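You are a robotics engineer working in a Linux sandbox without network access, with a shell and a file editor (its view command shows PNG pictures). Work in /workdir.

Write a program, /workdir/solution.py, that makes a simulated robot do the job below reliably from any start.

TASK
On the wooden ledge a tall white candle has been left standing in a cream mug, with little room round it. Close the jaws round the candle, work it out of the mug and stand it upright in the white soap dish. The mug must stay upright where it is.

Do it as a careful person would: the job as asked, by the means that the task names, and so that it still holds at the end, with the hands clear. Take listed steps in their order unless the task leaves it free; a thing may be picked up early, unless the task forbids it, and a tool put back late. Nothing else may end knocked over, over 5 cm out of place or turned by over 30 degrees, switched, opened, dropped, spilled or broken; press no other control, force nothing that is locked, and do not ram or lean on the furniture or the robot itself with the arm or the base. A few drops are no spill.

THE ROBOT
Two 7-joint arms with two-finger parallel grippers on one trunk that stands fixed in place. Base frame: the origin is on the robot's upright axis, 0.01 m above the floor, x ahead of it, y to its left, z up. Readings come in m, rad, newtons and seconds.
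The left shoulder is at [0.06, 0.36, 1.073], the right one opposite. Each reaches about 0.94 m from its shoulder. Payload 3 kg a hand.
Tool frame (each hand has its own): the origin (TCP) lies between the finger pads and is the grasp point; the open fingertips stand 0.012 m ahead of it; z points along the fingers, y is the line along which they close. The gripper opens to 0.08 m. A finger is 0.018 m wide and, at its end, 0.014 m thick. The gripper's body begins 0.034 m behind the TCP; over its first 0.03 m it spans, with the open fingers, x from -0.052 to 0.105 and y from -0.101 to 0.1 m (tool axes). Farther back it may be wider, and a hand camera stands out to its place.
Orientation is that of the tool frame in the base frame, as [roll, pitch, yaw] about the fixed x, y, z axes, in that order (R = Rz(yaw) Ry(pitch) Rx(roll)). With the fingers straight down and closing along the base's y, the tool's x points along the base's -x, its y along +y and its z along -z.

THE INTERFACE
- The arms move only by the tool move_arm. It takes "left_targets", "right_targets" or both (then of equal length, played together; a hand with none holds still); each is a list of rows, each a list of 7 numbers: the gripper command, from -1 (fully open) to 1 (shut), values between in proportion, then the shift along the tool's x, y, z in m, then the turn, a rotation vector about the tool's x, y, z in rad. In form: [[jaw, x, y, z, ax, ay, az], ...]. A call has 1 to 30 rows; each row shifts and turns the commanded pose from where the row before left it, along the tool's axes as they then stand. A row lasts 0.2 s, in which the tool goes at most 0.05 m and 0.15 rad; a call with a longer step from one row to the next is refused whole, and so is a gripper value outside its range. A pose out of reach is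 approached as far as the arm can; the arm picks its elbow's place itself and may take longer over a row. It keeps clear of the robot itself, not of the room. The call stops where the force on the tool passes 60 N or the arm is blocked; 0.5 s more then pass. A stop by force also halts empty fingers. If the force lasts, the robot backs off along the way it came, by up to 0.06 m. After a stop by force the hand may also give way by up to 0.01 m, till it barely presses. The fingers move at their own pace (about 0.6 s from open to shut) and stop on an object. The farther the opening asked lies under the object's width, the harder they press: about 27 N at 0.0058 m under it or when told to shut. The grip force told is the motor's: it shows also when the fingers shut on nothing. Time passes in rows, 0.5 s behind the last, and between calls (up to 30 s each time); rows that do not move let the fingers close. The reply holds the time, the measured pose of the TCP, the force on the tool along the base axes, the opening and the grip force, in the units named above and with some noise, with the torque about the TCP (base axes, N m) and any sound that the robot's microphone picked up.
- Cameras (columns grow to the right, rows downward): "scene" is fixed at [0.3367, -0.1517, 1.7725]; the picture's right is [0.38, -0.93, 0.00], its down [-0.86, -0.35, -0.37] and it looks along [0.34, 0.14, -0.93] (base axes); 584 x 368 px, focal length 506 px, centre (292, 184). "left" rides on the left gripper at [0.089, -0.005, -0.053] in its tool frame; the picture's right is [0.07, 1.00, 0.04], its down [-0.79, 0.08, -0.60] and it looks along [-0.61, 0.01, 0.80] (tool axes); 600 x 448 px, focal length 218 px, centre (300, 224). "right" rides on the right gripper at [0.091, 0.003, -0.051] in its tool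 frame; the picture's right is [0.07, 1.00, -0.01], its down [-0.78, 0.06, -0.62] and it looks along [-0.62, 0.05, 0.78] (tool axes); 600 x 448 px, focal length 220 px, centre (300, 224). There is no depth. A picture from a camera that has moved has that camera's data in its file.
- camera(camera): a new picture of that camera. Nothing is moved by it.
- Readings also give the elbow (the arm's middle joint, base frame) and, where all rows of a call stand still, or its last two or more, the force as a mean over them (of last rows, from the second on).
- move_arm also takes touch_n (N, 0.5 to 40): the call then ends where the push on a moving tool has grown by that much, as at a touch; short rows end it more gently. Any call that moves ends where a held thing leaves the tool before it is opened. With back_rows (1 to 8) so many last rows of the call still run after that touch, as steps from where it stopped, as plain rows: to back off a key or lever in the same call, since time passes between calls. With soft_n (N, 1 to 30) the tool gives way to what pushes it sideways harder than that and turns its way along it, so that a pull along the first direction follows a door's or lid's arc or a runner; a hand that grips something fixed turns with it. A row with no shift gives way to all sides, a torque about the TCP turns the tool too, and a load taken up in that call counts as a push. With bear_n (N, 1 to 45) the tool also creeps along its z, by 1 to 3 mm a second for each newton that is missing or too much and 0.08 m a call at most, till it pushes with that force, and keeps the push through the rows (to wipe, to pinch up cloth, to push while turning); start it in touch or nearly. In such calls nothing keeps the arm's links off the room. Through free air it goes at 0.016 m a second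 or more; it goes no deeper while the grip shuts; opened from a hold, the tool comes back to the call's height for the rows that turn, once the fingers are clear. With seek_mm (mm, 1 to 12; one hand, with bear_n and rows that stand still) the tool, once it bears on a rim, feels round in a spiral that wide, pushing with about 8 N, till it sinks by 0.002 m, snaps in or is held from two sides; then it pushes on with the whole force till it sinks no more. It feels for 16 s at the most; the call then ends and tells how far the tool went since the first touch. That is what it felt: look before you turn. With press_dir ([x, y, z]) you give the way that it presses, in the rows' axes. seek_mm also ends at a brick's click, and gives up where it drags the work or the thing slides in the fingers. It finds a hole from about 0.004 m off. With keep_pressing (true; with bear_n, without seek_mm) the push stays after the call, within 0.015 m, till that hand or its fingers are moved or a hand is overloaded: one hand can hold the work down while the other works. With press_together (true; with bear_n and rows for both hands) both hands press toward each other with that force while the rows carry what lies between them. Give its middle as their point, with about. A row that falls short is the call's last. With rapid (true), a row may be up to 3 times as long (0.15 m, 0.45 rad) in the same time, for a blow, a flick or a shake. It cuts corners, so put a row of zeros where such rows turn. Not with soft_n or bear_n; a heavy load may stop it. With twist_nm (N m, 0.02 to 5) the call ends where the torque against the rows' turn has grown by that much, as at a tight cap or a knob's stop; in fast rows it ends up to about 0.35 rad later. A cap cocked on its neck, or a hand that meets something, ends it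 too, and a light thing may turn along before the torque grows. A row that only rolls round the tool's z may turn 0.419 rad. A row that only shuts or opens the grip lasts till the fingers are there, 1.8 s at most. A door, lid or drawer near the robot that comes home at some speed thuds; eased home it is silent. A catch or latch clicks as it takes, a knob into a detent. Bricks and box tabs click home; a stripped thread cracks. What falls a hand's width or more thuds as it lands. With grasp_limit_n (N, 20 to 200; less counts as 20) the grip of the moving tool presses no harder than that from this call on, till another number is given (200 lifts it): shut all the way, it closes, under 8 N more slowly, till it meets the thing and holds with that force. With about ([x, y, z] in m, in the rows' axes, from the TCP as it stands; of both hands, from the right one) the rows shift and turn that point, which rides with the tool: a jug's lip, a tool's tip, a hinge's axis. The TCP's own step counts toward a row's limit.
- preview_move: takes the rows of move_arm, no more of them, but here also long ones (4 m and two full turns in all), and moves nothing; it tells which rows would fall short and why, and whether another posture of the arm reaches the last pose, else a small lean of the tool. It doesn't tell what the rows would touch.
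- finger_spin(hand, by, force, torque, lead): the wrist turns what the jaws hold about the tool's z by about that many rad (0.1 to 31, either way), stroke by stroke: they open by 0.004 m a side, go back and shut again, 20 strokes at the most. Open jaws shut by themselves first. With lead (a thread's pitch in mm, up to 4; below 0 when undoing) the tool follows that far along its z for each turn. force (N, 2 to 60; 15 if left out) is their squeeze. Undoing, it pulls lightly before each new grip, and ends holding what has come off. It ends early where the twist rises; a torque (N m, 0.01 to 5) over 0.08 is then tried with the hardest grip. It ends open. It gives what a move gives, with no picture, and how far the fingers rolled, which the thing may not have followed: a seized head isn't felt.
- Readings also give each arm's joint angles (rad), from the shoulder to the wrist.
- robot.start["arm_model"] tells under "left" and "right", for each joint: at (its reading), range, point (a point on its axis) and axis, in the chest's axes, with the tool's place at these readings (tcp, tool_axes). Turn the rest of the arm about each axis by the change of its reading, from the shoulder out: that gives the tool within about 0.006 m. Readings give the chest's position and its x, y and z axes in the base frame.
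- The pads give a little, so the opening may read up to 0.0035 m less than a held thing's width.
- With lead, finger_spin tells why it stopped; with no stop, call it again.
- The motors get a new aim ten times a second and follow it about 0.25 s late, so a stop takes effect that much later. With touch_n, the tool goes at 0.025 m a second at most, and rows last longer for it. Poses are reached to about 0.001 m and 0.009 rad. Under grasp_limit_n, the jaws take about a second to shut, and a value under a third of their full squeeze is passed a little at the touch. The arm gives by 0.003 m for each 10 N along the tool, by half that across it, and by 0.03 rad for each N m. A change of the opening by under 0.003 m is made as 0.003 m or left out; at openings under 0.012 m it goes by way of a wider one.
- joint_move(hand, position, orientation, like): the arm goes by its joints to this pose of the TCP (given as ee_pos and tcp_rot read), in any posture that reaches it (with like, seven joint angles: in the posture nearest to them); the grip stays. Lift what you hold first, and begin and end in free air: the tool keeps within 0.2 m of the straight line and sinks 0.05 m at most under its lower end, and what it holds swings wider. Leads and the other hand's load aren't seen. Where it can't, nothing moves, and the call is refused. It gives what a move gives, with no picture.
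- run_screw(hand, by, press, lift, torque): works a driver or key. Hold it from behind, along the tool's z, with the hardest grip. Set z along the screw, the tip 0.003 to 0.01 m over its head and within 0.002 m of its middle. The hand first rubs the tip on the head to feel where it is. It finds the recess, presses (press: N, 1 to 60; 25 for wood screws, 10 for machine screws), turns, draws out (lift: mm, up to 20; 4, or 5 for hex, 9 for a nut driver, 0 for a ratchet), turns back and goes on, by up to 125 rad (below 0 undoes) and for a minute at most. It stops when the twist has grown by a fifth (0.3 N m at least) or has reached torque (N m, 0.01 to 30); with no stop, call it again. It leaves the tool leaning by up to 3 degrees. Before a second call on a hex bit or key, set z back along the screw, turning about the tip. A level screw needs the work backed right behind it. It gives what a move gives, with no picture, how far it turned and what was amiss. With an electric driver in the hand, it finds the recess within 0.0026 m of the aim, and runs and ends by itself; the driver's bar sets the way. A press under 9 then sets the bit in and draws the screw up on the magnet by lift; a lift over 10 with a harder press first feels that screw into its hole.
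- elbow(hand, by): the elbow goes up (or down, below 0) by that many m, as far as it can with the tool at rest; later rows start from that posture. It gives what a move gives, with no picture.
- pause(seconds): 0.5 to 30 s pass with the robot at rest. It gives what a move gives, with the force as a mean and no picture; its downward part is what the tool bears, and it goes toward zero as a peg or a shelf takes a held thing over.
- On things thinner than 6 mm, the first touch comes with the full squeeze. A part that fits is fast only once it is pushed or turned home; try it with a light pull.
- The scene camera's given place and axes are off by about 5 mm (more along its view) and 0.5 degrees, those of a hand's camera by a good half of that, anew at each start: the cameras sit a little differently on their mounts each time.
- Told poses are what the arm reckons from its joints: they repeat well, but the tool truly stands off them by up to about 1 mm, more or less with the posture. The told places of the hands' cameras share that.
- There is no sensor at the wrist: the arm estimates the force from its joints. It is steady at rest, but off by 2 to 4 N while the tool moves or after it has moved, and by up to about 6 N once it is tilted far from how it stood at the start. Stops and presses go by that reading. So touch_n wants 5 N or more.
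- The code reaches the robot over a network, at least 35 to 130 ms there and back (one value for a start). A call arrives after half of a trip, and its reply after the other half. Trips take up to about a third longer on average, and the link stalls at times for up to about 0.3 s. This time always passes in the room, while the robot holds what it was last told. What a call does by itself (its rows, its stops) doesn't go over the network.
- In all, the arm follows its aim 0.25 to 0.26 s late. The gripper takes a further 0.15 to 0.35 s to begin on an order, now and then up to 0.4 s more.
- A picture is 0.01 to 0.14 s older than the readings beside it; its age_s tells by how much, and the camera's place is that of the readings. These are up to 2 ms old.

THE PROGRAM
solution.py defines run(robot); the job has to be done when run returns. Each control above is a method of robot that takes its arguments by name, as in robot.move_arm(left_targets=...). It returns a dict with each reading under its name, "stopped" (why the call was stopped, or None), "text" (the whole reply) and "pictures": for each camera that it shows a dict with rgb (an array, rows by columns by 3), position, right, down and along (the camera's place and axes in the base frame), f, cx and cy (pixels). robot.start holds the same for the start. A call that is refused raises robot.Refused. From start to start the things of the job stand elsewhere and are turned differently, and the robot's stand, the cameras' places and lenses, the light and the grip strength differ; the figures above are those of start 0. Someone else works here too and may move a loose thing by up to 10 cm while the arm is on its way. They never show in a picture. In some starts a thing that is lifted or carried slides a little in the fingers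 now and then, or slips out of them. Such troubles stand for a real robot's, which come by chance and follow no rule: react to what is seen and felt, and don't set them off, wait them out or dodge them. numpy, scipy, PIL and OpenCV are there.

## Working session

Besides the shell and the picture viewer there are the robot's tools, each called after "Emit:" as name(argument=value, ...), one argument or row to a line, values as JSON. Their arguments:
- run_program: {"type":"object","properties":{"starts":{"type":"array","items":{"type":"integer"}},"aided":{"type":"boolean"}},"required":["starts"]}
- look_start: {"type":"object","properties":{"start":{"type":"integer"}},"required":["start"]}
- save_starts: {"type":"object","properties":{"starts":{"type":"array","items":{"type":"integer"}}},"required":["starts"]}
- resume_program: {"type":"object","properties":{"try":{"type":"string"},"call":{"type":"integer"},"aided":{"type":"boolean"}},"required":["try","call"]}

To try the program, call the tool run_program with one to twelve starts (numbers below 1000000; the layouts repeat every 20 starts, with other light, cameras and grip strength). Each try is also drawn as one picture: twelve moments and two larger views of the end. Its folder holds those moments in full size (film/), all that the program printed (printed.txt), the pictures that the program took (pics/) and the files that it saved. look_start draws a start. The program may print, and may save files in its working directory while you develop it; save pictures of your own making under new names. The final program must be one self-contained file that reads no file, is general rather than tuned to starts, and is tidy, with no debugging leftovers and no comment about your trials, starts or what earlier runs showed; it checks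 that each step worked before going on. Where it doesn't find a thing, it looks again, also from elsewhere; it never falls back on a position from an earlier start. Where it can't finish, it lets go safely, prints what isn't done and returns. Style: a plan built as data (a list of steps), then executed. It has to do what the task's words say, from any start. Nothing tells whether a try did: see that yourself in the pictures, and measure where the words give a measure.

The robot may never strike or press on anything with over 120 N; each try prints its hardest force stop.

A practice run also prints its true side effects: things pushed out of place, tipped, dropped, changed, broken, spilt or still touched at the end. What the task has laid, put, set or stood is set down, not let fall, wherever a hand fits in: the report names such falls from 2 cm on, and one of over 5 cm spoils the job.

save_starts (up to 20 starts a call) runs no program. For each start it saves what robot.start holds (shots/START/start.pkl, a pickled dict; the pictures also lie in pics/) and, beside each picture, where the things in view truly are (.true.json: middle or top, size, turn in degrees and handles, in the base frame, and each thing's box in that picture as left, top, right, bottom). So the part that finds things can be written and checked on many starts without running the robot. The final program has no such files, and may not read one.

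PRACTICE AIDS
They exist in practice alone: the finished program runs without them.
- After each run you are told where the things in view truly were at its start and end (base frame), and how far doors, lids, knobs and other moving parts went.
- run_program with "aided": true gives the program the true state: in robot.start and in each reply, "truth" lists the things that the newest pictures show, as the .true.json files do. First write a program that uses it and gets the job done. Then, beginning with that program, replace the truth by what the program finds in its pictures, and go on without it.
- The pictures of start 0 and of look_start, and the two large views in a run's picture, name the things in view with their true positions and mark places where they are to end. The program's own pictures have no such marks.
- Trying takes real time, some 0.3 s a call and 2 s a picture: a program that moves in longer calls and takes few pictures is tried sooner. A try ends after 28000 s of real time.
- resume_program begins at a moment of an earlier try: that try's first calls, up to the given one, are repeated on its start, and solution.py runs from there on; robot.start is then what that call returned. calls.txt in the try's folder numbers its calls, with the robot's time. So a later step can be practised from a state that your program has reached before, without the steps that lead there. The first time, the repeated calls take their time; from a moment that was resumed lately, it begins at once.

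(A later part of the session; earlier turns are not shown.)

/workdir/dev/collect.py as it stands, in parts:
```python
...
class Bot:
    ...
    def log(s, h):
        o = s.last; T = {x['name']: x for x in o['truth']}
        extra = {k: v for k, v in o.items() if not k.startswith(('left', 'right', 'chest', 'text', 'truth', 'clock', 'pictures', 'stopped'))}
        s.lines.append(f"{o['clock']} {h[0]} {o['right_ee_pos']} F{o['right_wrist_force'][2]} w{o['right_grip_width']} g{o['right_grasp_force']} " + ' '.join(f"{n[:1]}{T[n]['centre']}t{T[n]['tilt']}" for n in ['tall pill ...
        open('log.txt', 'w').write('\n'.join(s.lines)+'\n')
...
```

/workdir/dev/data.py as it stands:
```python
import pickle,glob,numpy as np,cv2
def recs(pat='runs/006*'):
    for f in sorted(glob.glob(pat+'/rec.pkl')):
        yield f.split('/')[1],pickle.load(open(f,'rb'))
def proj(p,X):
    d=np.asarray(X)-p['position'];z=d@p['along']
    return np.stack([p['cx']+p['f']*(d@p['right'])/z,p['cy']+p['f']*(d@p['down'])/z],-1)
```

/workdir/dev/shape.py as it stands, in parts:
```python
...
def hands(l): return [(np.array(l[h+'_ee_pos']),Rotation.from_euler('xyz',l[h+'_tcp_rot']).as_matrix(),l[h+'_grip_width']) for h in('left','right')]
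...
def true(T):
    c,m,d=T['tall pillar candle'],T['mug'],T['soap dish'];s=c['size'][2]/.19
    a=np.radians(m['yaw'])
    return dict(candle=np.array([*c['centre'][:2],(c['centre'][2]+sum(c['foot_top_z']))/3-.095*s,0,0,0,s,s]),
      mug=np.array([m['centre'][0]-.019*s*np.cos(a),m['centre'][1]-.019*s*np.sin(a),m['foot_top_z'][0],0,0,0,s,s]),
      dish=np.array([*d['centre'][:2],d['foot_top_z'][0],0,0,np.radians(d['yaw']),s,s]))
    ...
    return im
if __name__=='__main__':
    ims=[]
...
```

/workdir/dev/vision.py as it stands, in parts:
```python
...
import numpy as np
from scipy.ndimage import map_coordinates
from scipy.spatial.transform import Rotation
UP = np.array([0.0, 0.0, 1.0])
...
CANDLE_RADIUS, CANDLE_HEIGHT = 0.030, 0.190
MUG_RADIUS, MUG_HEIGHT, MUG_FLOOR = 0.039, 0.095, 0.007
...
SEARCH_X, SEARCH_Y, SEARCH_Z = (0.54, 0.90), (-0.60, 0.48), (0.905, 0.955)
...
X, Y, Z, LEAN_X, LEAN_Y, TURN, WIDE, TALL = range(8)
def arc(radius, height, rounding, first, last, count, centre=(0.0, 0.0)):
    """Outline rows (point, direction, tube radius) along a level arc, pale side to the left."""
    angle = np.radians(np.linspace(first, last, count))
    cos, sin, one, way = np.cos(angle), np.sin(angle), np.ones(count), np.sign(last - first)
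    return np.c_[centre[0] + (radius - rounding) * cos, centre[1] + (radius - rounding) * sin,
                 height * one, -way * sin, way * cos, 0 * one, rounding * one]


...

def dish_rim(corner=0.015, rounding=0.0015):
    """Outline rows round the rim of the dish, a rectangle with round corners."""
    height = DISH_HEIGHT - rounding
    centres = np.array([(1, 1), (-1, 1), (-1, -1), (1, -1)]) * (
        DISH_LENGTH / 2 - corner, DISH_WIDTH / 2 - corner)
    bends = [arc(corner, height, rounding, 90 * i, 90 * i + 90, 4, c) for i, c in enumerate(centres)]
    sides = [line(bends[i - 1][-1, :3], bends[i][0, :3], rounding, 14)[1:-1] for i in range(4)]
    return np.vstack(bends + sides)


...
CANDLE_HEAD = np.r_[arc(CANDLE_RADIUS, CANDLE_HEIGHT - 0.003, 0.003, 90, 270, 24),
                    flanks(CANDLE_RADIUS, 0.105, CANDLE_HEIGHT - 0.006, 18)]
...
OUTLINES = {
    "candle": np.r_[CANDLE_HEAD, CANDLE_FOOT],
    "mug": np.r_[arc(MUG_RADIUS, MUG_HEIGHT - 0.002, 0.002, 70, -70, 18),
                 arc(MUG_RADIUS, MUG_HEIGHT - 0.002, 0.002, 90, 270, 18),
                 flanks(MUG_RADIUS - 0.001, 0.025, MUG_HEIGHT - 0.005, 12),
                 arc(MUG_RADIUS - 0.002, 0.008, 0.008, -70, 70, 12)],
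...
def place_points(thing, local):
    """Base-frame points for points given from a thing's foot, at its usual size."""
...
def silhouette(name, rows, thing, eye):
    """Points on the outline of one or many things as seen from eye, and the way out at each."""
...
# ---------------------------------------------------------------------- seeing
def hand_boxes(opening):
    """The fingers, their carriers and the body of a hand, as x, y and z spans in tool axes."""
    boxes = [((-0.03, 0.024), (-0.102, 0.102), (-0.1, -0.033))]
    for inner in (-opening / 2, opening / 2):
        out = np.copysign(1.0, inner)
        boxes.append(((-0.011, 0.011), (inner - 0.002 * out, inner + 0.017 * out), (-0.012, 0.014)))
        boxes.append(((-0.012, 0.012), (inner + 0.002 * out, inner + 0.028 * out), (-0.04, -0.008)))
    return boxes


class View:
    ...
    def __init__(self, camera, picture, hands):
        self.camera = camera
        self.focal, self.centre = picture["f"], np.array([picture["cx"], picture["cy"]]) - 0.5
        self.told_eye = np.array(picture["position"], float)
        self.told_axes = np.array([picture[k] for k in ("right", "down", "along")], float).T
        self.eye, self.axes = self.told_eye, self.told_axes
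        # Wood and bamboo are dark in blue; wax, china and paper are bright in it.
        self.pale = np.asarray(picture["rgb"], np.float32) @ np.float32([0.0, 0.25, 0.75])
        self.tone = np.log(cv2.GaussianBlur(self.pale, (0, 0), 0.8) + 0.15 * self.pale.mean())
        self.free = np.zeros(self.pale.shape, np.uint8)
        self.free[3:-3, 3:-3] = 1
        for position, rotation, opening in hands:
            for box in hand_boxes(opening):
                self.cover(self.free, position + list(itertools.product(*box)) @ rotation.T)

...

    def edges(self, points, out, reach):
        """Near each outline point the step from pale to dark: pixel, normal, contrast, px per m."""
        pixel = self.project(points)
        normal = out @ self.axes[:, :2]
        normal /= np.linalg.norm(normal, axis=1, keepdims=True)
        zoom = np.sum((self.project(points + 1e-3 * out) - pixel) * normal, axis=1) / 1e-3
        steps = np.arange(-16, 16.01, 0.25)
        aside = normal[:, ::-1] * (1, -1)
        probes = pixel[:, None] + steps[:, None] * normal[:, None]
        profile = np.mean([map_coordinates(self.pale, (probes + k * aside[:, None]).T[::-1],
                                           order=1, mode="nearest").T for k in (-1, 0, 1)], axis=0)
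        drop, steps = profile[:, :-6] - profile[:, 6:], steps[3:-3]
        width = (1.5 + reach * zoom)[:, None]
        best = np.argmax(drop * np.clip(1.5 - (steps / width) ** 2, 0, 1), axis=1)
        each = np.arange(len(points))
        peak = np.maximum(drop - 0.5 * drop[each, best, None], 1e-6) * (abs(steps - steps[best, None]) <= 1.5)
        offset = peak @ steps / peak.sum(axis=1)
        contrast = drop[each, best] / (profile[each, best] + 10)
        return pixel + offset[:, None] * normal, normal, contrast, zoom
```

View /workdir/dev/g.png

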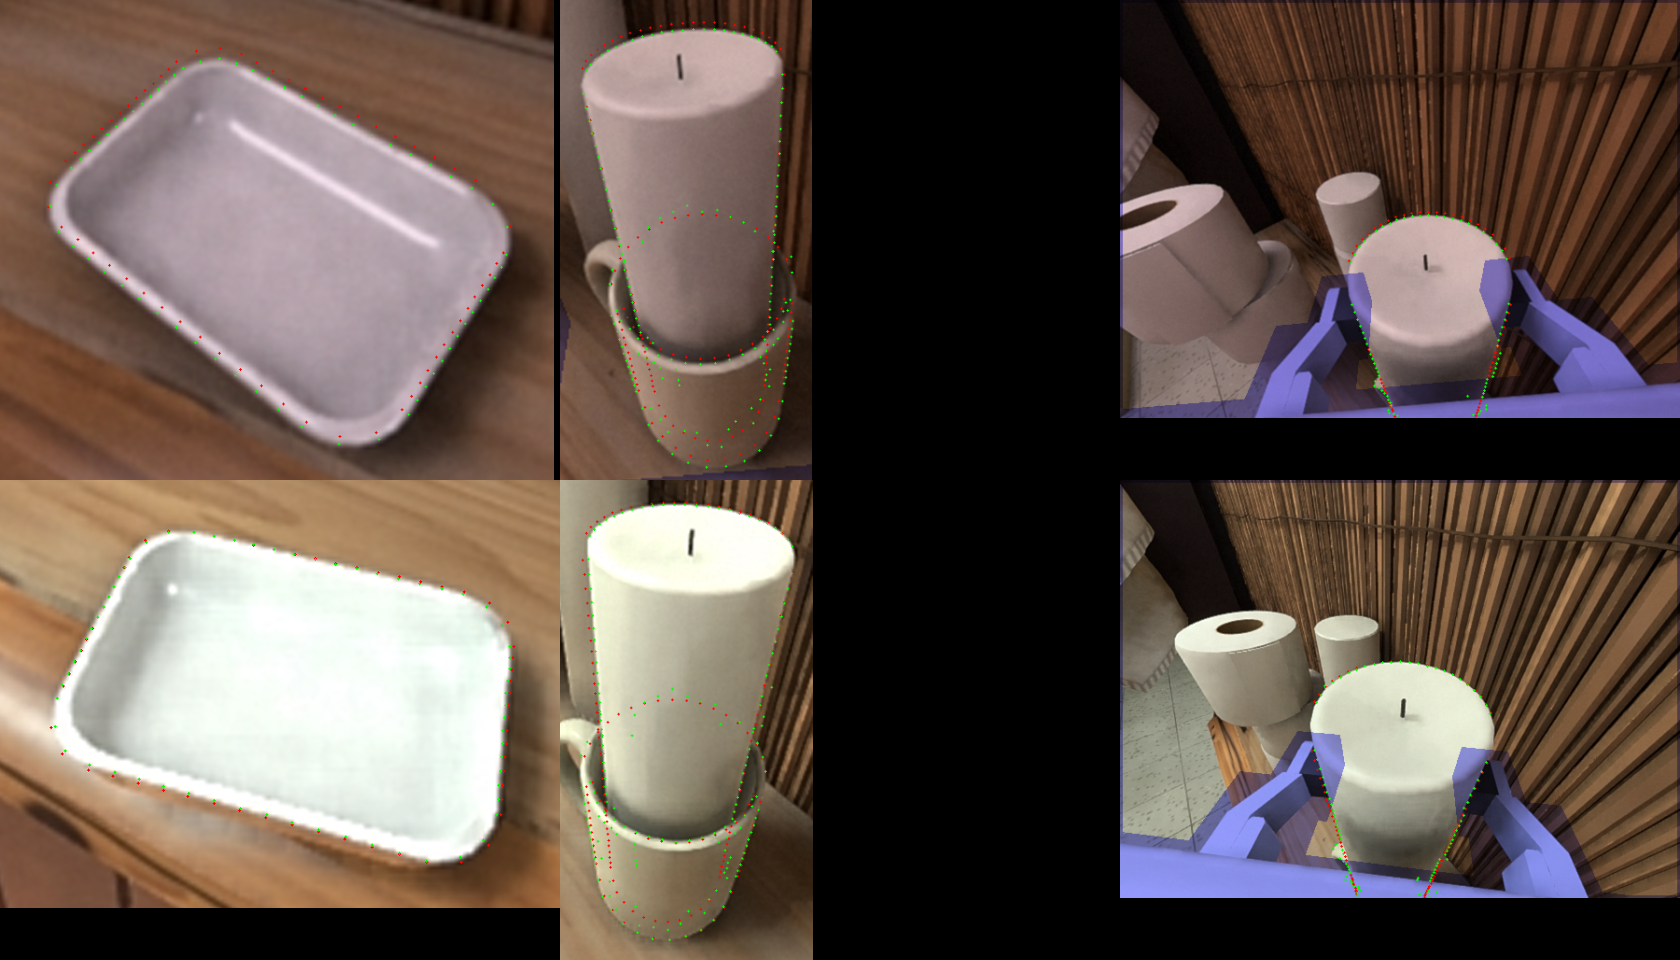

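```bash
cd /workdir && python3 - <<'E'
s=open('dev/vision.py').read()
a=s.index("        self.free = np.zeros");b=s.index("    def edges(")
s=s[:a]+'''        self.free_depth = np.zeros(self.pale.shape, np.float32)
        self.free_depth[3:-3, 3:-3] = np.inf
        for position, rotation, opening in hands:
            for box in hand_boxes(opening):
                corners = position + list(itertools.product(*box)) @ rotation.T
                self.free_depth = self.covered(self.free_depth, corners)

    def correct(self, error):
        """Take the camera as shifted and turned by error, in its own axes."""
        self.eye = self.told_eye + self.told_axes @ error[:3]
        self.axes = self.told_axes @ Rotation.from_rotvec(error[3:]).as_matrix()

    def project(self, points):
        local = (points - self.eye) @ self.axes
        return self.centre + self.focal * local[..., :2] / np.maximum(local[..., 2:], 0.003)

    def depth(self, points):
        return (points - self.eye) @ self.axes[:, 2]

    def covered(self, free_depth, corners):
        """How far each pixel sees once the convex body with these corners is in the way, too."""
        body = np.full_like(free_depth, np.inf)
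        depth = float(self.depth(corners).mean())
        if depth > 0.01:
            cv2.fillConvexPoly(body, cv2.convexHull(self.project(corners).round().astype(np.int32)), depth)
        return np.minimum(free_depth, body)

    def read(self, image, points):
        """The values of an image of this view at points of the room."""
        pixel = np.clip(self.project(points) + 0.5, 0, np.subtract(image.shape[::-1], 1)).astype(int)
        return image[pixel[..., 1], pixel[..., 0]]

    def sees(self, points, free_depth):
        depth = self.depth(points)
        return (depth > 0.02) & (depth < self.read(free_depth, points) + 0.015)

'''+s[b:]
s=s.replace("(-0.03, 0.024)","(-0.03, 0.021)")
s+='''

def likeness(views, name, rows, things, gap):
    """For each of many things, how much paler the pictures are inside its outline than outside."""
    total = np.zeros(len(things))
    for view, first in itertools.product(views, range(0, len(things), 1000)):
        points, out = silhouette(name, rows, things[first:first + 1000], view.eye)
        step = view.read(view.tone, points - gap * out) - view.read(view.tone, points + gap * out)
        votes = np.where(view.sees(points, view.free_depth), np.tanh(step / 0.15), 0.2)
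        total[first:first + 1000] += votes.mean(axis=1)
    return total / len(views)


def best_apart(things, scores, count):
    """The best few things that stand apart from one another."""
    chosen = []
    while len(things) and len(chosen) < count:
        chosen.append(things[np.argmax(scores)])
        apart = np.linalg.norm(things[:, :3] - chosen[-1][:3], axis=1) > 0.02
        things, scores = things[apart], scores[apart]
    return np.array(chosen)


def search(views, name, rows, thing, choices):
    """The likeliest variants of a thing; choices holds the values to try for some of its numbers."""
    grid = np.stack(np.meshgrid(*choices.values()), axis=-1).reshape(-1, len(choices))
    things = np.tile(thing, (len(grid), 1))
    things[:, list(choices)] = grid
    things = best_apart(things, likeness(views, name, rows[::3], things, 0.008), 25)
    strides = np.array([np.eye(8)[k] * (values[1] - values[0]) for k, values in choices.items()])
    strides = np.r_[np.zeros((1, 8)), strides, -strides]
    for share, gap in [(0.5, 0.006)] * 4 + [(0.25, 0.004)] * 5 + [(0.1, 0.003)] * 4:
        near = things[:, None] + share * strides
        scores = likeness(views, name, rows, near.reshape(-1, 8), gap).reshape(len(things), -1)
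        things, scores = near[np.arange(len(things)), scores.argmax(axis=1)], scores.max(axis=1)
    return best_apart(things, scores, 3)


class Belief:
    """Candle, mug, dish and the cameras' mounting errors, as one Kalman filter."""

    PARTS = {"candle": slice(0, 8), "mug": slice(8, 16), "dish": slice(16, 24),
             "left": slice(24, 30), "right": slice(30, 36), "scene": slice(36, 42)}
    SIZE = 42

    def __init__(self):
        self.state, self.spread = np.zeros(self.SIZE), np.zeros((self.SIZE, self.SIZE))
        for camera, shift, turn in (("left", 0.002, 0.004), ("right", 0.002, 0.004), ("scene", 0.006, 0.009)):
            self.doubt(camera, dict(enumerate([shift] * 3 + [turn] * 3)))
        things = ("candle", "mug", "dish")
        for name in things:
            self[name][[Z, WIDE, TALL]] = np.mean(SEARCH_Z), 1.0, 1.0
            self.doubt(name, {Z: 0.0005, WIDE: 0.01, TALL: 0.01})
        self["candle"][Z] += MUG_FLOOR
        self.doubt_along(sum(self.vector(name, {Z: 0.02}) for name in things))
        self.doubt_along(sum(self.vector(name, {WIDE: 0.06, TALL: 0.06}) for name in things))

    def __getitem__(self, part):
        return self.state[self.PARTS[part]]

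    def vector(self, part, amounts):
        vector = np.zeros(self.SIZE)
        vector[self.PARTS[part]][list(amounts)] = list(amounts.values())
        return vector

    def doubt_along(self, vector):
        """Allow that the state has changed along this vector, by about its length."""
        self.spread += np.outer(vector, vector)

    def doubt(self, part, amounts):
        """Allow that these numbers of a part have changed, each by about its amount."""
        self.spread += np.diag(self.vector(part, amounts) ** 2)

    def learn(self, vector, miss, noise):
        """Take in a measurement that found vector . state too small by miss."""
        gain = self.spread @ vector / (vector @ self.spread @ vector + noise ** 2)
        self.state += gain * miss
        self.spread -= np.outer(gain, vector @ self.spread)

    def carry(self, rotation, shift):
        """Move the candle along with the hand that holds it."""
        candle = self["candle"]
        candle[:3] = rotation @ candle[:3] + shift
        candle[LEAN_X:TURN] = (rotation @ [*candle[LEAN_X:TURN], 1.0])[:2]
        change = block_diag(rotation, rotation[:2, :2], np.eye(self.SIZE - 5))
        self.spread = change @ self.spread @ change.T

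    def point(self, name, height):
        """The point on a thing's axis at this height of its usual size."""
        return place_points(self[name], height * UP[None])[0]

    def candle_in_mug(self):
        offset = self["candle"][:3] - self.point("mug", MUG_HEIGHT)
        return np.hypot(*offset[:2]) < 0.02 and offset[2] < 0

    def outline(self, view, name):
        """The outline rows of a thing that other things leave open, and the view's free depth."""
        rows, free_depth = OUTLINES[name], view.free_depth
        sunk = self.point("mug", MUG_HEIGHT)[2] - self["candle"][Z] if self.candle_in_mug() else -0.01
        if name == "candle":
            rows = rows[rows[:, 2] > sunk + 0.01]
        else:
            free_depth = view.covered(free_depth, place_points(
                self["candle"], drum(CANDLE_RADIUS + 0.003, sunk + 0.007, CANDLE_HEIGHT)))
        if name == "dish":
            free_depth = view.covered(free_depth, place_points(
                self["mug"], drum(MUG_RADIUS + 0.003, 0.0, MUG_HEIGHT)))
        overhead = (rows[:, 5] == 0) & (self[name][Z] + rows[:, 2] > view.eye[2] - 0.01)
        return rows[~overhead], free_depth

    def compare(self, view, name, rows, free_depth, reach):
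        """A thing's open outline against a picture: slopes and misses over the noise, and merits."""
        error, nudge = self[view.camera], 1e-5
        view.correct(error)
        points, out = silhouette(name, rows, self[name] + nudge * np.eye(9, 8, -1), view.eye)
        visible = view.sees(points[0], free_depth)
        points, out = points[:, visible], out[0, visible]
        found, normal, contrast, zoom = view.edges(points[0], out, reach)
        pixels = list(view.project(points))
        for change in nudge * np.eye(6):
            view.correct(error + change)
            pixels.append(view.project(points[0]))
        view.correct(error)
        noise = np.hypot(0.3, 0.0003 * zoom)
        misses = (np.sum((found - pixels) * normal, axis=2) - EDGE_BLOOM) / noise
        slopes = np.zeros((len(found), self.SIZE))
        slopes[:, self.PARTS[name]] = (misses[0] - misses[1:9]).T / nudge
        slopes[:, self.PARTS[view.camera]] = (misses[0] - misses[9:]).T / nudge
        merit = np.clip(contrast / 0.12, 0, 1) ** 2 / (1 + (misses[0] / (2 + reach * zoom / noise)) ** 2) ** 2
        return slopes, misses[0], merit

    def fit(self, views, names):
        """Draw these things' outlines onto the edges in the pictures; tells how well each fits."""
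        prior = self.state.copy()
        for view in views:
            view.correct(self[view.camera])
        pairs = [(view, name, *self.outline(view, name)) for view in views for name in names]
        for reach in (0.008, 0.005, 0.003, 0.0015, 0.0005, 0.0, 0.0):
            compared = [self.compare(*pair, reach) for pair in pairs]
            slopes, misses, merit = (np.concatenate(part) for part in zip(*compared))
            weighted = slopes.T * merit * EDGE_WEIGHT
            spread = np.linalg.solve(np.eye(self.SIZE) + self.spread @ weighted @ slopes, self.spread)
            pull = weighted @ (misses + slopes @ (self.state - prior))
            self.state = prior + spread @ pull
        self.spread = (spread + spread.T) / 2
        change = self.state - prior
        surprise = change @ (pull - weighted @ slopes @ change)
        merits = {name: np.concatenate([c[2] for pair, c in zip(pairs, compared) if pair[1] == name]) for name in names}
        self.debug = (surprise, [(p[0].camera[0], p[1][0], len(c[2]), round(float(c[2].mean()), 2) if len(c[2]) else 0) for p, c in zip(pairs, compared)])
        return {name: merit.sum() / max(len(merit), 25) for name, merit in merits.items()}
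'''
s=s.replace("from scipy.ndimage","from scipy.linalg import block_diag\nfrom scipy.ndimage")
s=s.replace("def dish_rim(",'''def drum(radius, low, high):
    """Points round both ends of an upright cylinder."""
    return np.vstack([arc(radius, height, 0.0, 0, 340, 18)[:, :3] for height in (low, high)])


def dish_rim(''')
s=s.replace("def hand_boxes","EDGE_BLOOM = 0.0\nEDGE_WEIGHT = 0.15\n\n\ndef hand_boxes")
open('dev/vision.py','w').write(s)
E
cat > dev/t1.py <<'E'
from shape import *
import copy,time
np.set_printoptions(precision=1,suppress=True,linewidth=200)
def err(a,t):
    e=(a-t)*1000;e[TURN]=(np.degrees(a[TURN]-t[TURN])+90)%180-90;return e
def span(lo,hi,st): return np.arange(lo,hi+st/2,st)
def survey(views,verbose=False):
    b=Belief()
    xy={X:span(*SEARCH_X,.012),Y:span(*SEARCH_Y,.012)}
    c=search(views,'dish',OUTLINES['dish'],b['dish'],{**xy,Z:[.92,.94],TURN:span(0,2.9,np.pi/10)})
    res=[]
    for t in c:
        k=copy.deepcopy(b);k['dish'][[X,Y,TURN]]=t[[X,Y,TURN]];dz=t[Z]-k['dish'][Z]
        for n in('dish','mug','candle'):k[n][Z]+=dz
        k.doubt('dish',{X:.02,Y:.02,TURN:.2});q=k.fit(views,['dish']);res.append((q['dish'],k))
    if verbose:print('  dish',[round(r[0],2) for r in res],np.round(likeness(views,'dish',OUTLINES['dish'],c,.004)*100),res[0][1].debug)
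    b=max(res,key=lambda r:r[0])[1]
    for v in views:v.correct(b[v.camera])
    c=search(views,'candle',CANDLE_HEAD,b['candle'],{**xy,Z:b['candle'][Z]+np.array([-.005,.005])})
    res=[]
    for t in c:
        k=copy.deepcopy(b)
        for n in('candle','mug'):k[n][:2]=t[:2]
        for a in(X,Y):k.doubt_along(k.vector('candle',{a:.02})+k.vector('mug',{a:.02}))
        k.doubt('candle',{X:.002,Y:.002,LEAN_X:.002,LEAN_Y:.002})
        q=k.fit(views,['candle','mug']);res.append((q['candle']+q['mug'],k))
    if verbose:print('  candle',[round(r[0]/2,2) for r in res],np.round(likeness(views,'candle',CANDLE_HEAD,c,.004)*100),res[0][1].debug)
    return max(res,key=lambda r:r[0])[1]
if __name__=='__main__':
  for n,rec in recs():
    t0=time.time()
    views=[view(r) for r in rec[:3]];T=true(rec[2]['T'])
    b=survey(views,True)
    print(n,'dish',err(b['dish'],T['dish'])[[0,1,2,5,6]],'candle',err(b['candle'],T['candle'])[[0,1,2,6,7]],round(time.time()-t0,1))
    pickle.dump(b,open(f'dev/b_{n}.pkl','wb'))
E
python3 dev/t1.py | sed 's/np.float64//g' | cut -c1-220
```

```text
  dish [(0.92), (0.21), (0.39)] [86. 57. 55.] ((0.7975470448043426), [('s', 'd', 64, 0.91), ('l', 'd', 64, 0.9), ('r', 'd', 64, 0.94)])
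  candle [(0.79), (0.34), (0.37)] [66. 46. 55.] ((7.938749979891444), [('s', 'c', 60, 0.79), ('s', 'm', 59, 0.65), ('l', 'c', 60, 0.91), ('l', 'm', 60, 0.77), ('r', 'c', 60, 0.94), ('r', 'm', 60, 0.71)])
006_start21 dish [-0.4 -0.2 -2.  -0.   4.1] candle [-2.   0.1 -1.9  4.1  4.7] 1.6
  dish [(0.86), (0.23), (0.39)] [100.  46.  50.] ((5.1183469610676084), [('s', 'd', 64, 0.89), ('l', 'd', 64, 0.87), ('r', 'd', 64, 0.82)])
  candle [(0.8), (0.34), (0.33)] [92. 74. 62.] ((8.240502658242582), [('s', 'c', 62, 0.85), ('s', 'm', 60, 0.81), ('l', 'c', 62, 0.94), ('l', 'm', 60, 0.75), ('r', 'c', 43, 0.81), ('r', 'm', 60, 0.65)])
006_start22 dish [-2.8 -0.1  0.9  0.2 -0.7] candle [-3.9 -2.9  1.3  3.  -9.5] 1.5
  dish [(0.87), (0.86), (0.18)] [81. 74. 61.] ((1.8527113214728756), [('s', 'd', 64, 0.93), ('l', 'd', 64, 0.75), ('r', 'd', 64, 0.92)])
  candle [(0.82), (0.41), (0.31)] [97. 51. 56.] ((9.017065276584407), [('s', 'c', 62, 0.82), ('s', 'm', 60, 0.84), ('l', 'c', 62, 0.93), ('l', 'm', 60, 0.8), ('r', 'c', 62, 0.79), ('r', 'm', 60, 0.74)])
006_start23 dish [-0.1  2.8 -1.   0.3  2. ] candle [-1.7  1.  -1.1  9.   0.2] 1.6
  dish [(0.89), (0.3), (0.26)] [62. 66. 52.] ((5.134553390307445), [('s', 'd', 64, 0.95), ('l', 'd', 64, 0.91), ('r', 'd', 64, 0.8)])
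  candle [(0.8), (0.36), (0.31)] [99. 67. 57.] ((6.179207275501983), [('s', 'c', 64, 0.82), ('s', 'm', 56, 0.88), ('l', 'c', 64, 0.95), ('l', 'm', 59, 0.79), ('r', 'c', 64, 0.73), ('r', 'm', 59, 0.64)])
006_start25 dish [-2.2  2.3 -0.1 -0.1 -2.6] candle [-1.9  0.5 -0.2 -4.7 -5. ] 1.6
  dish [(0.91), (0.74), (0.48)] [72. 56. 51.] ((2.5297416714977117), [('s', 'd', 64, 0.92), ('l', 'd', 64, 0.88), ('r', 'd', 64, 0.92)])
  candle [(0.79), (0.34), (0.3)] [75. 25. 60.] ((11.914228622932654), [('s', 'c', 60, 0.72), ('s', 'm', 60, 0.83), ('l', 'c', 60, 0.93), ('l', 'm', 60, 0.73), ('r', 'c', 55, 0.86), ('r', 'm', 60, 0.65)])
006_start26 dish [-0.5  4.   3.   0.1  1.4] candle [-1.9  3.1  1.8 10.   0.5] 1.5
  dish [(0.93), (0.18), (0.36)] [87. 46. 46.] ((1.1719323068093062), [('s', 'd', 64, 0.94), ('l', 'd', 64, 0.89), ('r', 'd', 64, 0.95)])
  candle [(0.81), (0.44), (0.37)] [99. 85. 60.] ((5.930185877297906), [('s', 'c', 60, 0.81), ('s', 'm', 60, 0.81), ('l', 'c', 60, 0.96), ('l', 'm', 61, 0.75), ('r', 'c', 60, 0.96), ('r', 'm', 60, 0.56)])
006_start31 dish [-2.7  2.4  1.4  0.6  3.6] candle [-2.3  3.   0.2  8.5  3.7] 1.6
  dish [(0.85), (0.72), (0.18)] [91. 82. 51.] ((4.433080739300131), [('s', 'd', 64, 0.92), ('l', 'd', 64, 0.81), ('r', 'd', 64, 0.82)])
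  candle [(0.83), (0.18), (0.24)] [100.  68.  54.] ((7.706772600576843), [('s', 'c', 62, 0.92), ('s', 'm', 60, 0.87), ('l', 'c', 62, 0.9), ('l', 'm', 60, 0.65), ('r', 'c', 62, 0.91), ('r', 'm', 60, 0.73)])
006_start36 dish [ 0.9 -1.8 -1.3 -0.2 13.9] candle [ 0.7 -1.8 -1.3 21.6  3.9] 1.6
  dish [(0.9), (0.42), (0.39)] [99. 57. 48.] ((3.842624993667354), [('s', 'd', 64, 0.94), ('l', 'd', 64, 0.87), ('r', 'd', 64, 0.88)])
  candle [(0.83), (0.32), (0.28)] [100.  69.  58.] ((6.076314728697702), [('s', 'c', 62, 0.84), ('s', 'm', 60, 0.85), ('l', 'c', 62, 0.95), ('l', 'm', 60, 0.78), ('r', 'c', 62, 0.92), ('r', 'm', 60, 0.66)])
006_start38 dish [-2.6  0.9 -1.5 -0.6 -7.6] candle [-1.3 -1.4 -0.8 -2.  -8.6] 1.6
  dish [(0.9), (0.37), (0.26)] [54. 44. 51.] ((3.4094470811417557), [('s', 'd', 64, 0.93), ('l', 'd', 64, 0.9), ('r', 'd', 64, 0.88)])
  candle [(0.84), (0.26), (0.36)] [100.  61.  56.] ((7.043801078303948), [('s', 'c', 60, 0.87), ('s', 'm', 60, 0.76), ('l', 'c', 60, 0.94), ('l', 'm', 60, 0.8), ('r', 'c', 60, 0.97), ('r', 'm', 61, 0.7)])
006_start39 dish [-2.5  1.3  2.3  0.1 -8.5] candle [-4.7 -2.4  1.3 -6.8 -8.6] 1.5
  dish [(0.93), (0.36), (0.42)] [94. 55. 56.] ((2.1556624674197993), [('s', 'd', 64, 0.95), ('l', 'd', 64, 0.93), ('r', 'd', 64, 0.91)])
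  candle [(0.84), (0.36), (0.28)] [100.  69.  62.] ((7.865995075055285), [('s', 'c', 64, 0.88), ('s', 'm', 60, 0.85), ('l', 'c', 64, 0.95), ('l', 'm', 60, 0.79), ('r', 'c', 64, 0.81), ('r', 'm', 61, 0.76)])
006_start40 dish [-2.4  1.2  7.9 -0.1 -7. ] candle [ -1.7  -0.8   7.1  -3.  -12.7] 1.5
```

```bash
cd /workdir && cat > dev/t2.py <<'E'
from t1 import *
DATA=[(n,rec,[view(r) for r in rec]) for n,rec in recs()]
def seq(n,rec,views,verbose=True,skip=(),walk=.0003,log=None,fresh=False):
    b=survey(views[:3]) if fresh else pickle.load(open(f'dev/b_{n}.pkl','rb'));out={};held=None
    for r,v in zip(rec[3:],views[3:]):
        tag=r['tag'];T=true(r['T']);p,R,w=hands(r['last'])[1]
        if tag=='end' or (n[-2:]=='23' and tag=='hover'):break
        if tag=='c2':pg,Rg=p,R
        if (tag,r['cam']) in skip:continue
        if tag=='lift' and held is None:
            b.doubt('candle',{X:.002,Y:.002,LEAN_X:.005,LEAN_Y:.005});b.doubt('mug',{X:.001,Y:.001})
            y=Rg[:,1]
            for h in(0,.15):
                b.learn(b.vector('candle',{X:y[0],Y:y[1],LEAN_X:h*y[0],LEAN_Y:h*y[1]}),(pg-b.point('candle',h))@y,.0003)
            out['w']=np.array([(T['candle'][WIDE]*.06-w)*1000,r['last']['right_grasp_force']])
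            held=(pg,Rg)
        if held is not None and r['cam']=='right':
            D=R@held[1].T;b.carry(D,p-D@held[0]);held=(p,R)
            z=R[:,2];h=p[2]-b['candle'][Z]
            v.correct(b['right'])
            b['candle'][Z]=search([v],'candle',CANDLE_HEAD,b['candle'],{Z:b['candle'][Z]+span(-.06,.004,.004)})[0][Z]
            b.doubt('candle',{Z:.005})
            b.doubt_along(b.vector('candle',{X:z[0],Y:z[1]})*.001)
            b.doubt_along(b.vector('candle',{X:-h*z[0],Y:-h*z[1],LEAN_X:z[0],LEAN_Y:z[1]})*.01)
        b.doubt(r['cam'],{0:walk,1:walk,2:walk})
        names={'dish0':['dish','candle','mug'],'dish1':['dish','candle','mug'],'c0':['candle','mug'],'c1':['candle','mug'],'c2':['candle']}.get(tag,['candle'] if r['cam']=='right' else ['candle','dish','mug'])
        b.fit([v],names)
        if log is not None:
            for nm in names:
                rows,fd=b.outline(v,nm);P,o=silhouette(nm,rows,b[nm],v.eye);vis=v.sees(P,fd)
                f,nr,c,zm=v.edges(P[vis],o[vis],0.001);m=np.sum((f-v.project(P[vis]))*nr,1)
                for row,mm,cc,zz in zip(rows[vis],m,c,zm):log.append((nm,int(np.where((OUTLINES[nm]==row).all(1))[0][0]),mm,cc,zz,tag+r['cam'][0]))
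        ec,ed=err(b['candle'],T['candle']),err(b['dish'],T['dish'])
        ec[:3]=(b.point('candle',.095)-r['T']['tall pillar candle']['centre'])*1000
        out[tag+r['cam'][0]]=np.r_[ec[:3]@R,ed[:3]@R,ec[6:],ed[6]]
        if verbose:print('  ',tag,r['cam'][0],out[tag+r['cam'][0]],round(b.debug[0],1),b.debug[1])
    out['cam']=np.r_[b['right'],b['left']]*1000
    return out
if __name__=='__main__':
    log=[];O=[]
    for n,rec,views in DATA:
        o=seq(n,rec,views,False,log=log,fresh=True);O.append(o)
        h=o.get('hoverl',np.zeros(9));g=o.get('hoverr',h)
        print(n[-2:],'c1',o['c1r'][:3],'rel',g[:3]-g[3:6],h[:3]-h[3:6],'size',h[6:],'w',o['w'])
    print('cam rms',np.sqrt(np.mean([o['cam']**2 for o in O],0)))
    for nm in('candle','mug','dish'):
        L=np.array([l[1:5] for l in log if l[0]==nm and l[3]>.12])
        print(nm,np.array([np.median((L[:,1]/L[:,3])[L[:,0]==i])*1000 if (L[:,0]==i).sum()>3 else np.nan for i in range(len(OUTLINES[nm]))]))
        print('  by zoom',[round(float(np.median(L[(L[:,3]>a)&(L[:,3]<c),1])),2) for a,c in[(0,600),(600,900),(900,1400),(1400,9000)]])
E
python3 dev/t2.py 2>&1 | grep -v -i warn
```

```text
21 c1 [ 1.2 -0.3 -0.2] rel [ 1.1  0.5 -1.1] [ 1.1  0.5 -0.8] size [ 2.6  0.1 -0.5] w [ 1.1 43.5]
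22 c1 [-2.3  0.3  1. ] rel [ 0.4  0.4 -0.1] [ 0.5  0.4 -0.3] size [11.8  3.8 10.1] w [ 1.6 33.9]
23 c1 [-0.7  0.2  1.3] rel [0. 0. 0.] [0. 0. 0.] size [0. 0. 0.] w [ 0.5 31.7]
25 c1 [-0.6  0.5  1.9] rel [-0.7  0.1  0.3] [-0.   0.9 -0.1] size [ 5.6 -1.   4.7] w [ 0.6 53. ]
26 c1 [-0.4 -1.   1.2] rel [-0.5  0.4 -0.4] [-0.2  0.4 -0.3] size [13.2  3.3  5.3] w [ 0.4 32.1]
31 c1 [-0.3 -1.5  0.9] rel [-0.6  0.3  1.5] [-0.4  0.3  0.7] size [7.6 4.  3. ] w [ 1.1 31.6]
36 c1 [-0.7  0.4  0.8] rel [ 0.4 -0.8 -0.5] [ 0.2 -0.8 -0.5] size [14.9  2.7 11.8] w [ 2.2 59.5]
38 c1 [-0.4 -0.3  0.8] rel [-0.1  1.7  1.2] [-0.1  1.7  0.9] size [ 2.6 -4.4 -3.8] w [ 1.1 65.7]
39 c1 [-1.2 -0.6  0.6] rel [ 0.3  0.3 -0.5] [-1.1  0.4 -0.4] size [6.5 0.3 1.2] w [ 1.9 24.6]
40 c1 [-0.1  0.7  0.4] rel [-0.1  0.3  0. ] [-0.5  0.3 -0. ] size [8.6 0.6 4.1] w [ 1.1 60.2]
cam rms [1.5 1.1 1.9 3.4 3.  2.9 1.5 1.4 3.4 3.4 1.8 2.6]
candle [-0.2 -0.1 -0.1 -0.   0.   0.   0.   0.   0.   0.   0.   0.   0.  -0.  -0.  -0.  -0.  -0.1 -0.1 -0.1 -0.1 -0.1 -0.1 -0.2 -0.1 -0.1  0.   0.   0.   0.  -0.  -0.  -0.  -0.  -0.  -0.  -0.  -0.  -0.
 -0.  -0.  -0.1 -0.1 -0.  -0.  -0.  -0.  -0.  -0.  -0.  -0.  -0.  -0.  -0.1 -0.  -0.  -0.   0.  -0.1 -0.  -0.3 -0.4 -0.4 -0.4 -0.3 -0.1 -0.2 -0.1 -0.  -0.1 -0.1 -0.2  0.1  0.2  0.1  0.2  0.2  0.1
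  0.2  0.2  0.2  0.2  0.1  0.2  0.  -0.  -0.1 -0.1 -0.  -0.1  0.   0.   0.   0.1  0.1  0.1  0.1  0.2  0.2 -0.   0.  -0.   0.2  0.2  0.   0.1  0.2  0.3]
  by zoom [-0.0, 0.0, -0.03, -0.07]
mug [-0.  -0.1 -0.   0.1  0.2  0.1  0.1  0.1  0.  -0.  -0.  -0.1 -0.1 -0.1 -0.1 -0.  -0.  -0.1 -0.1 -0.1 -0.1 -0.1 -0.2 -0.2 -0.1  0.  -0.1  0.  -0.   0.  -0.   0.  -0.1 -0.1 -0.1 -0.2 -0.5 -0.4 -0.2
 -0.2  0.   0.1  0.3  0.3  0.5  0.6  0.7  0.7  0.8  0.6  0.5  0.6  0.4  0.2  0.1 -0.  -0.2 -0.3 -0.4 -0.5  0.2  0.2  0.   0.  -0.3 -0.4 -0.3 -0.1  0.1  0.4  0.5  0.3]
  by zoom [0.05, 0.02, 0.02, 0.11]
dish [-0.2 -0.6 -0.6 -0.3 -0.2 -0.6 -0.6 -0.1 -0.2 -0.4 -0.4 -0.1 -0.1 -0.5 -0.4 -0.2 -0.1 -0.   0.   0.   0.1  0.1  0.   0.   0.1  0.1  0.1  0.1  0.1  0.1  0.   0.  -0.  -0.  -0.1 -0.1  0.1  0.   0.1
  0.   0.1  0.1  0.1  0.1  0.1  0.1  0.1  0.1  0.  -0.   0.   0.   0.   0.1  0.   0.1 -0.   0.1  0.   0.1  0.1  0.1  0.2  0.1]
  by zoom [-0.0, -0.01, -0.09, -0.05]
```

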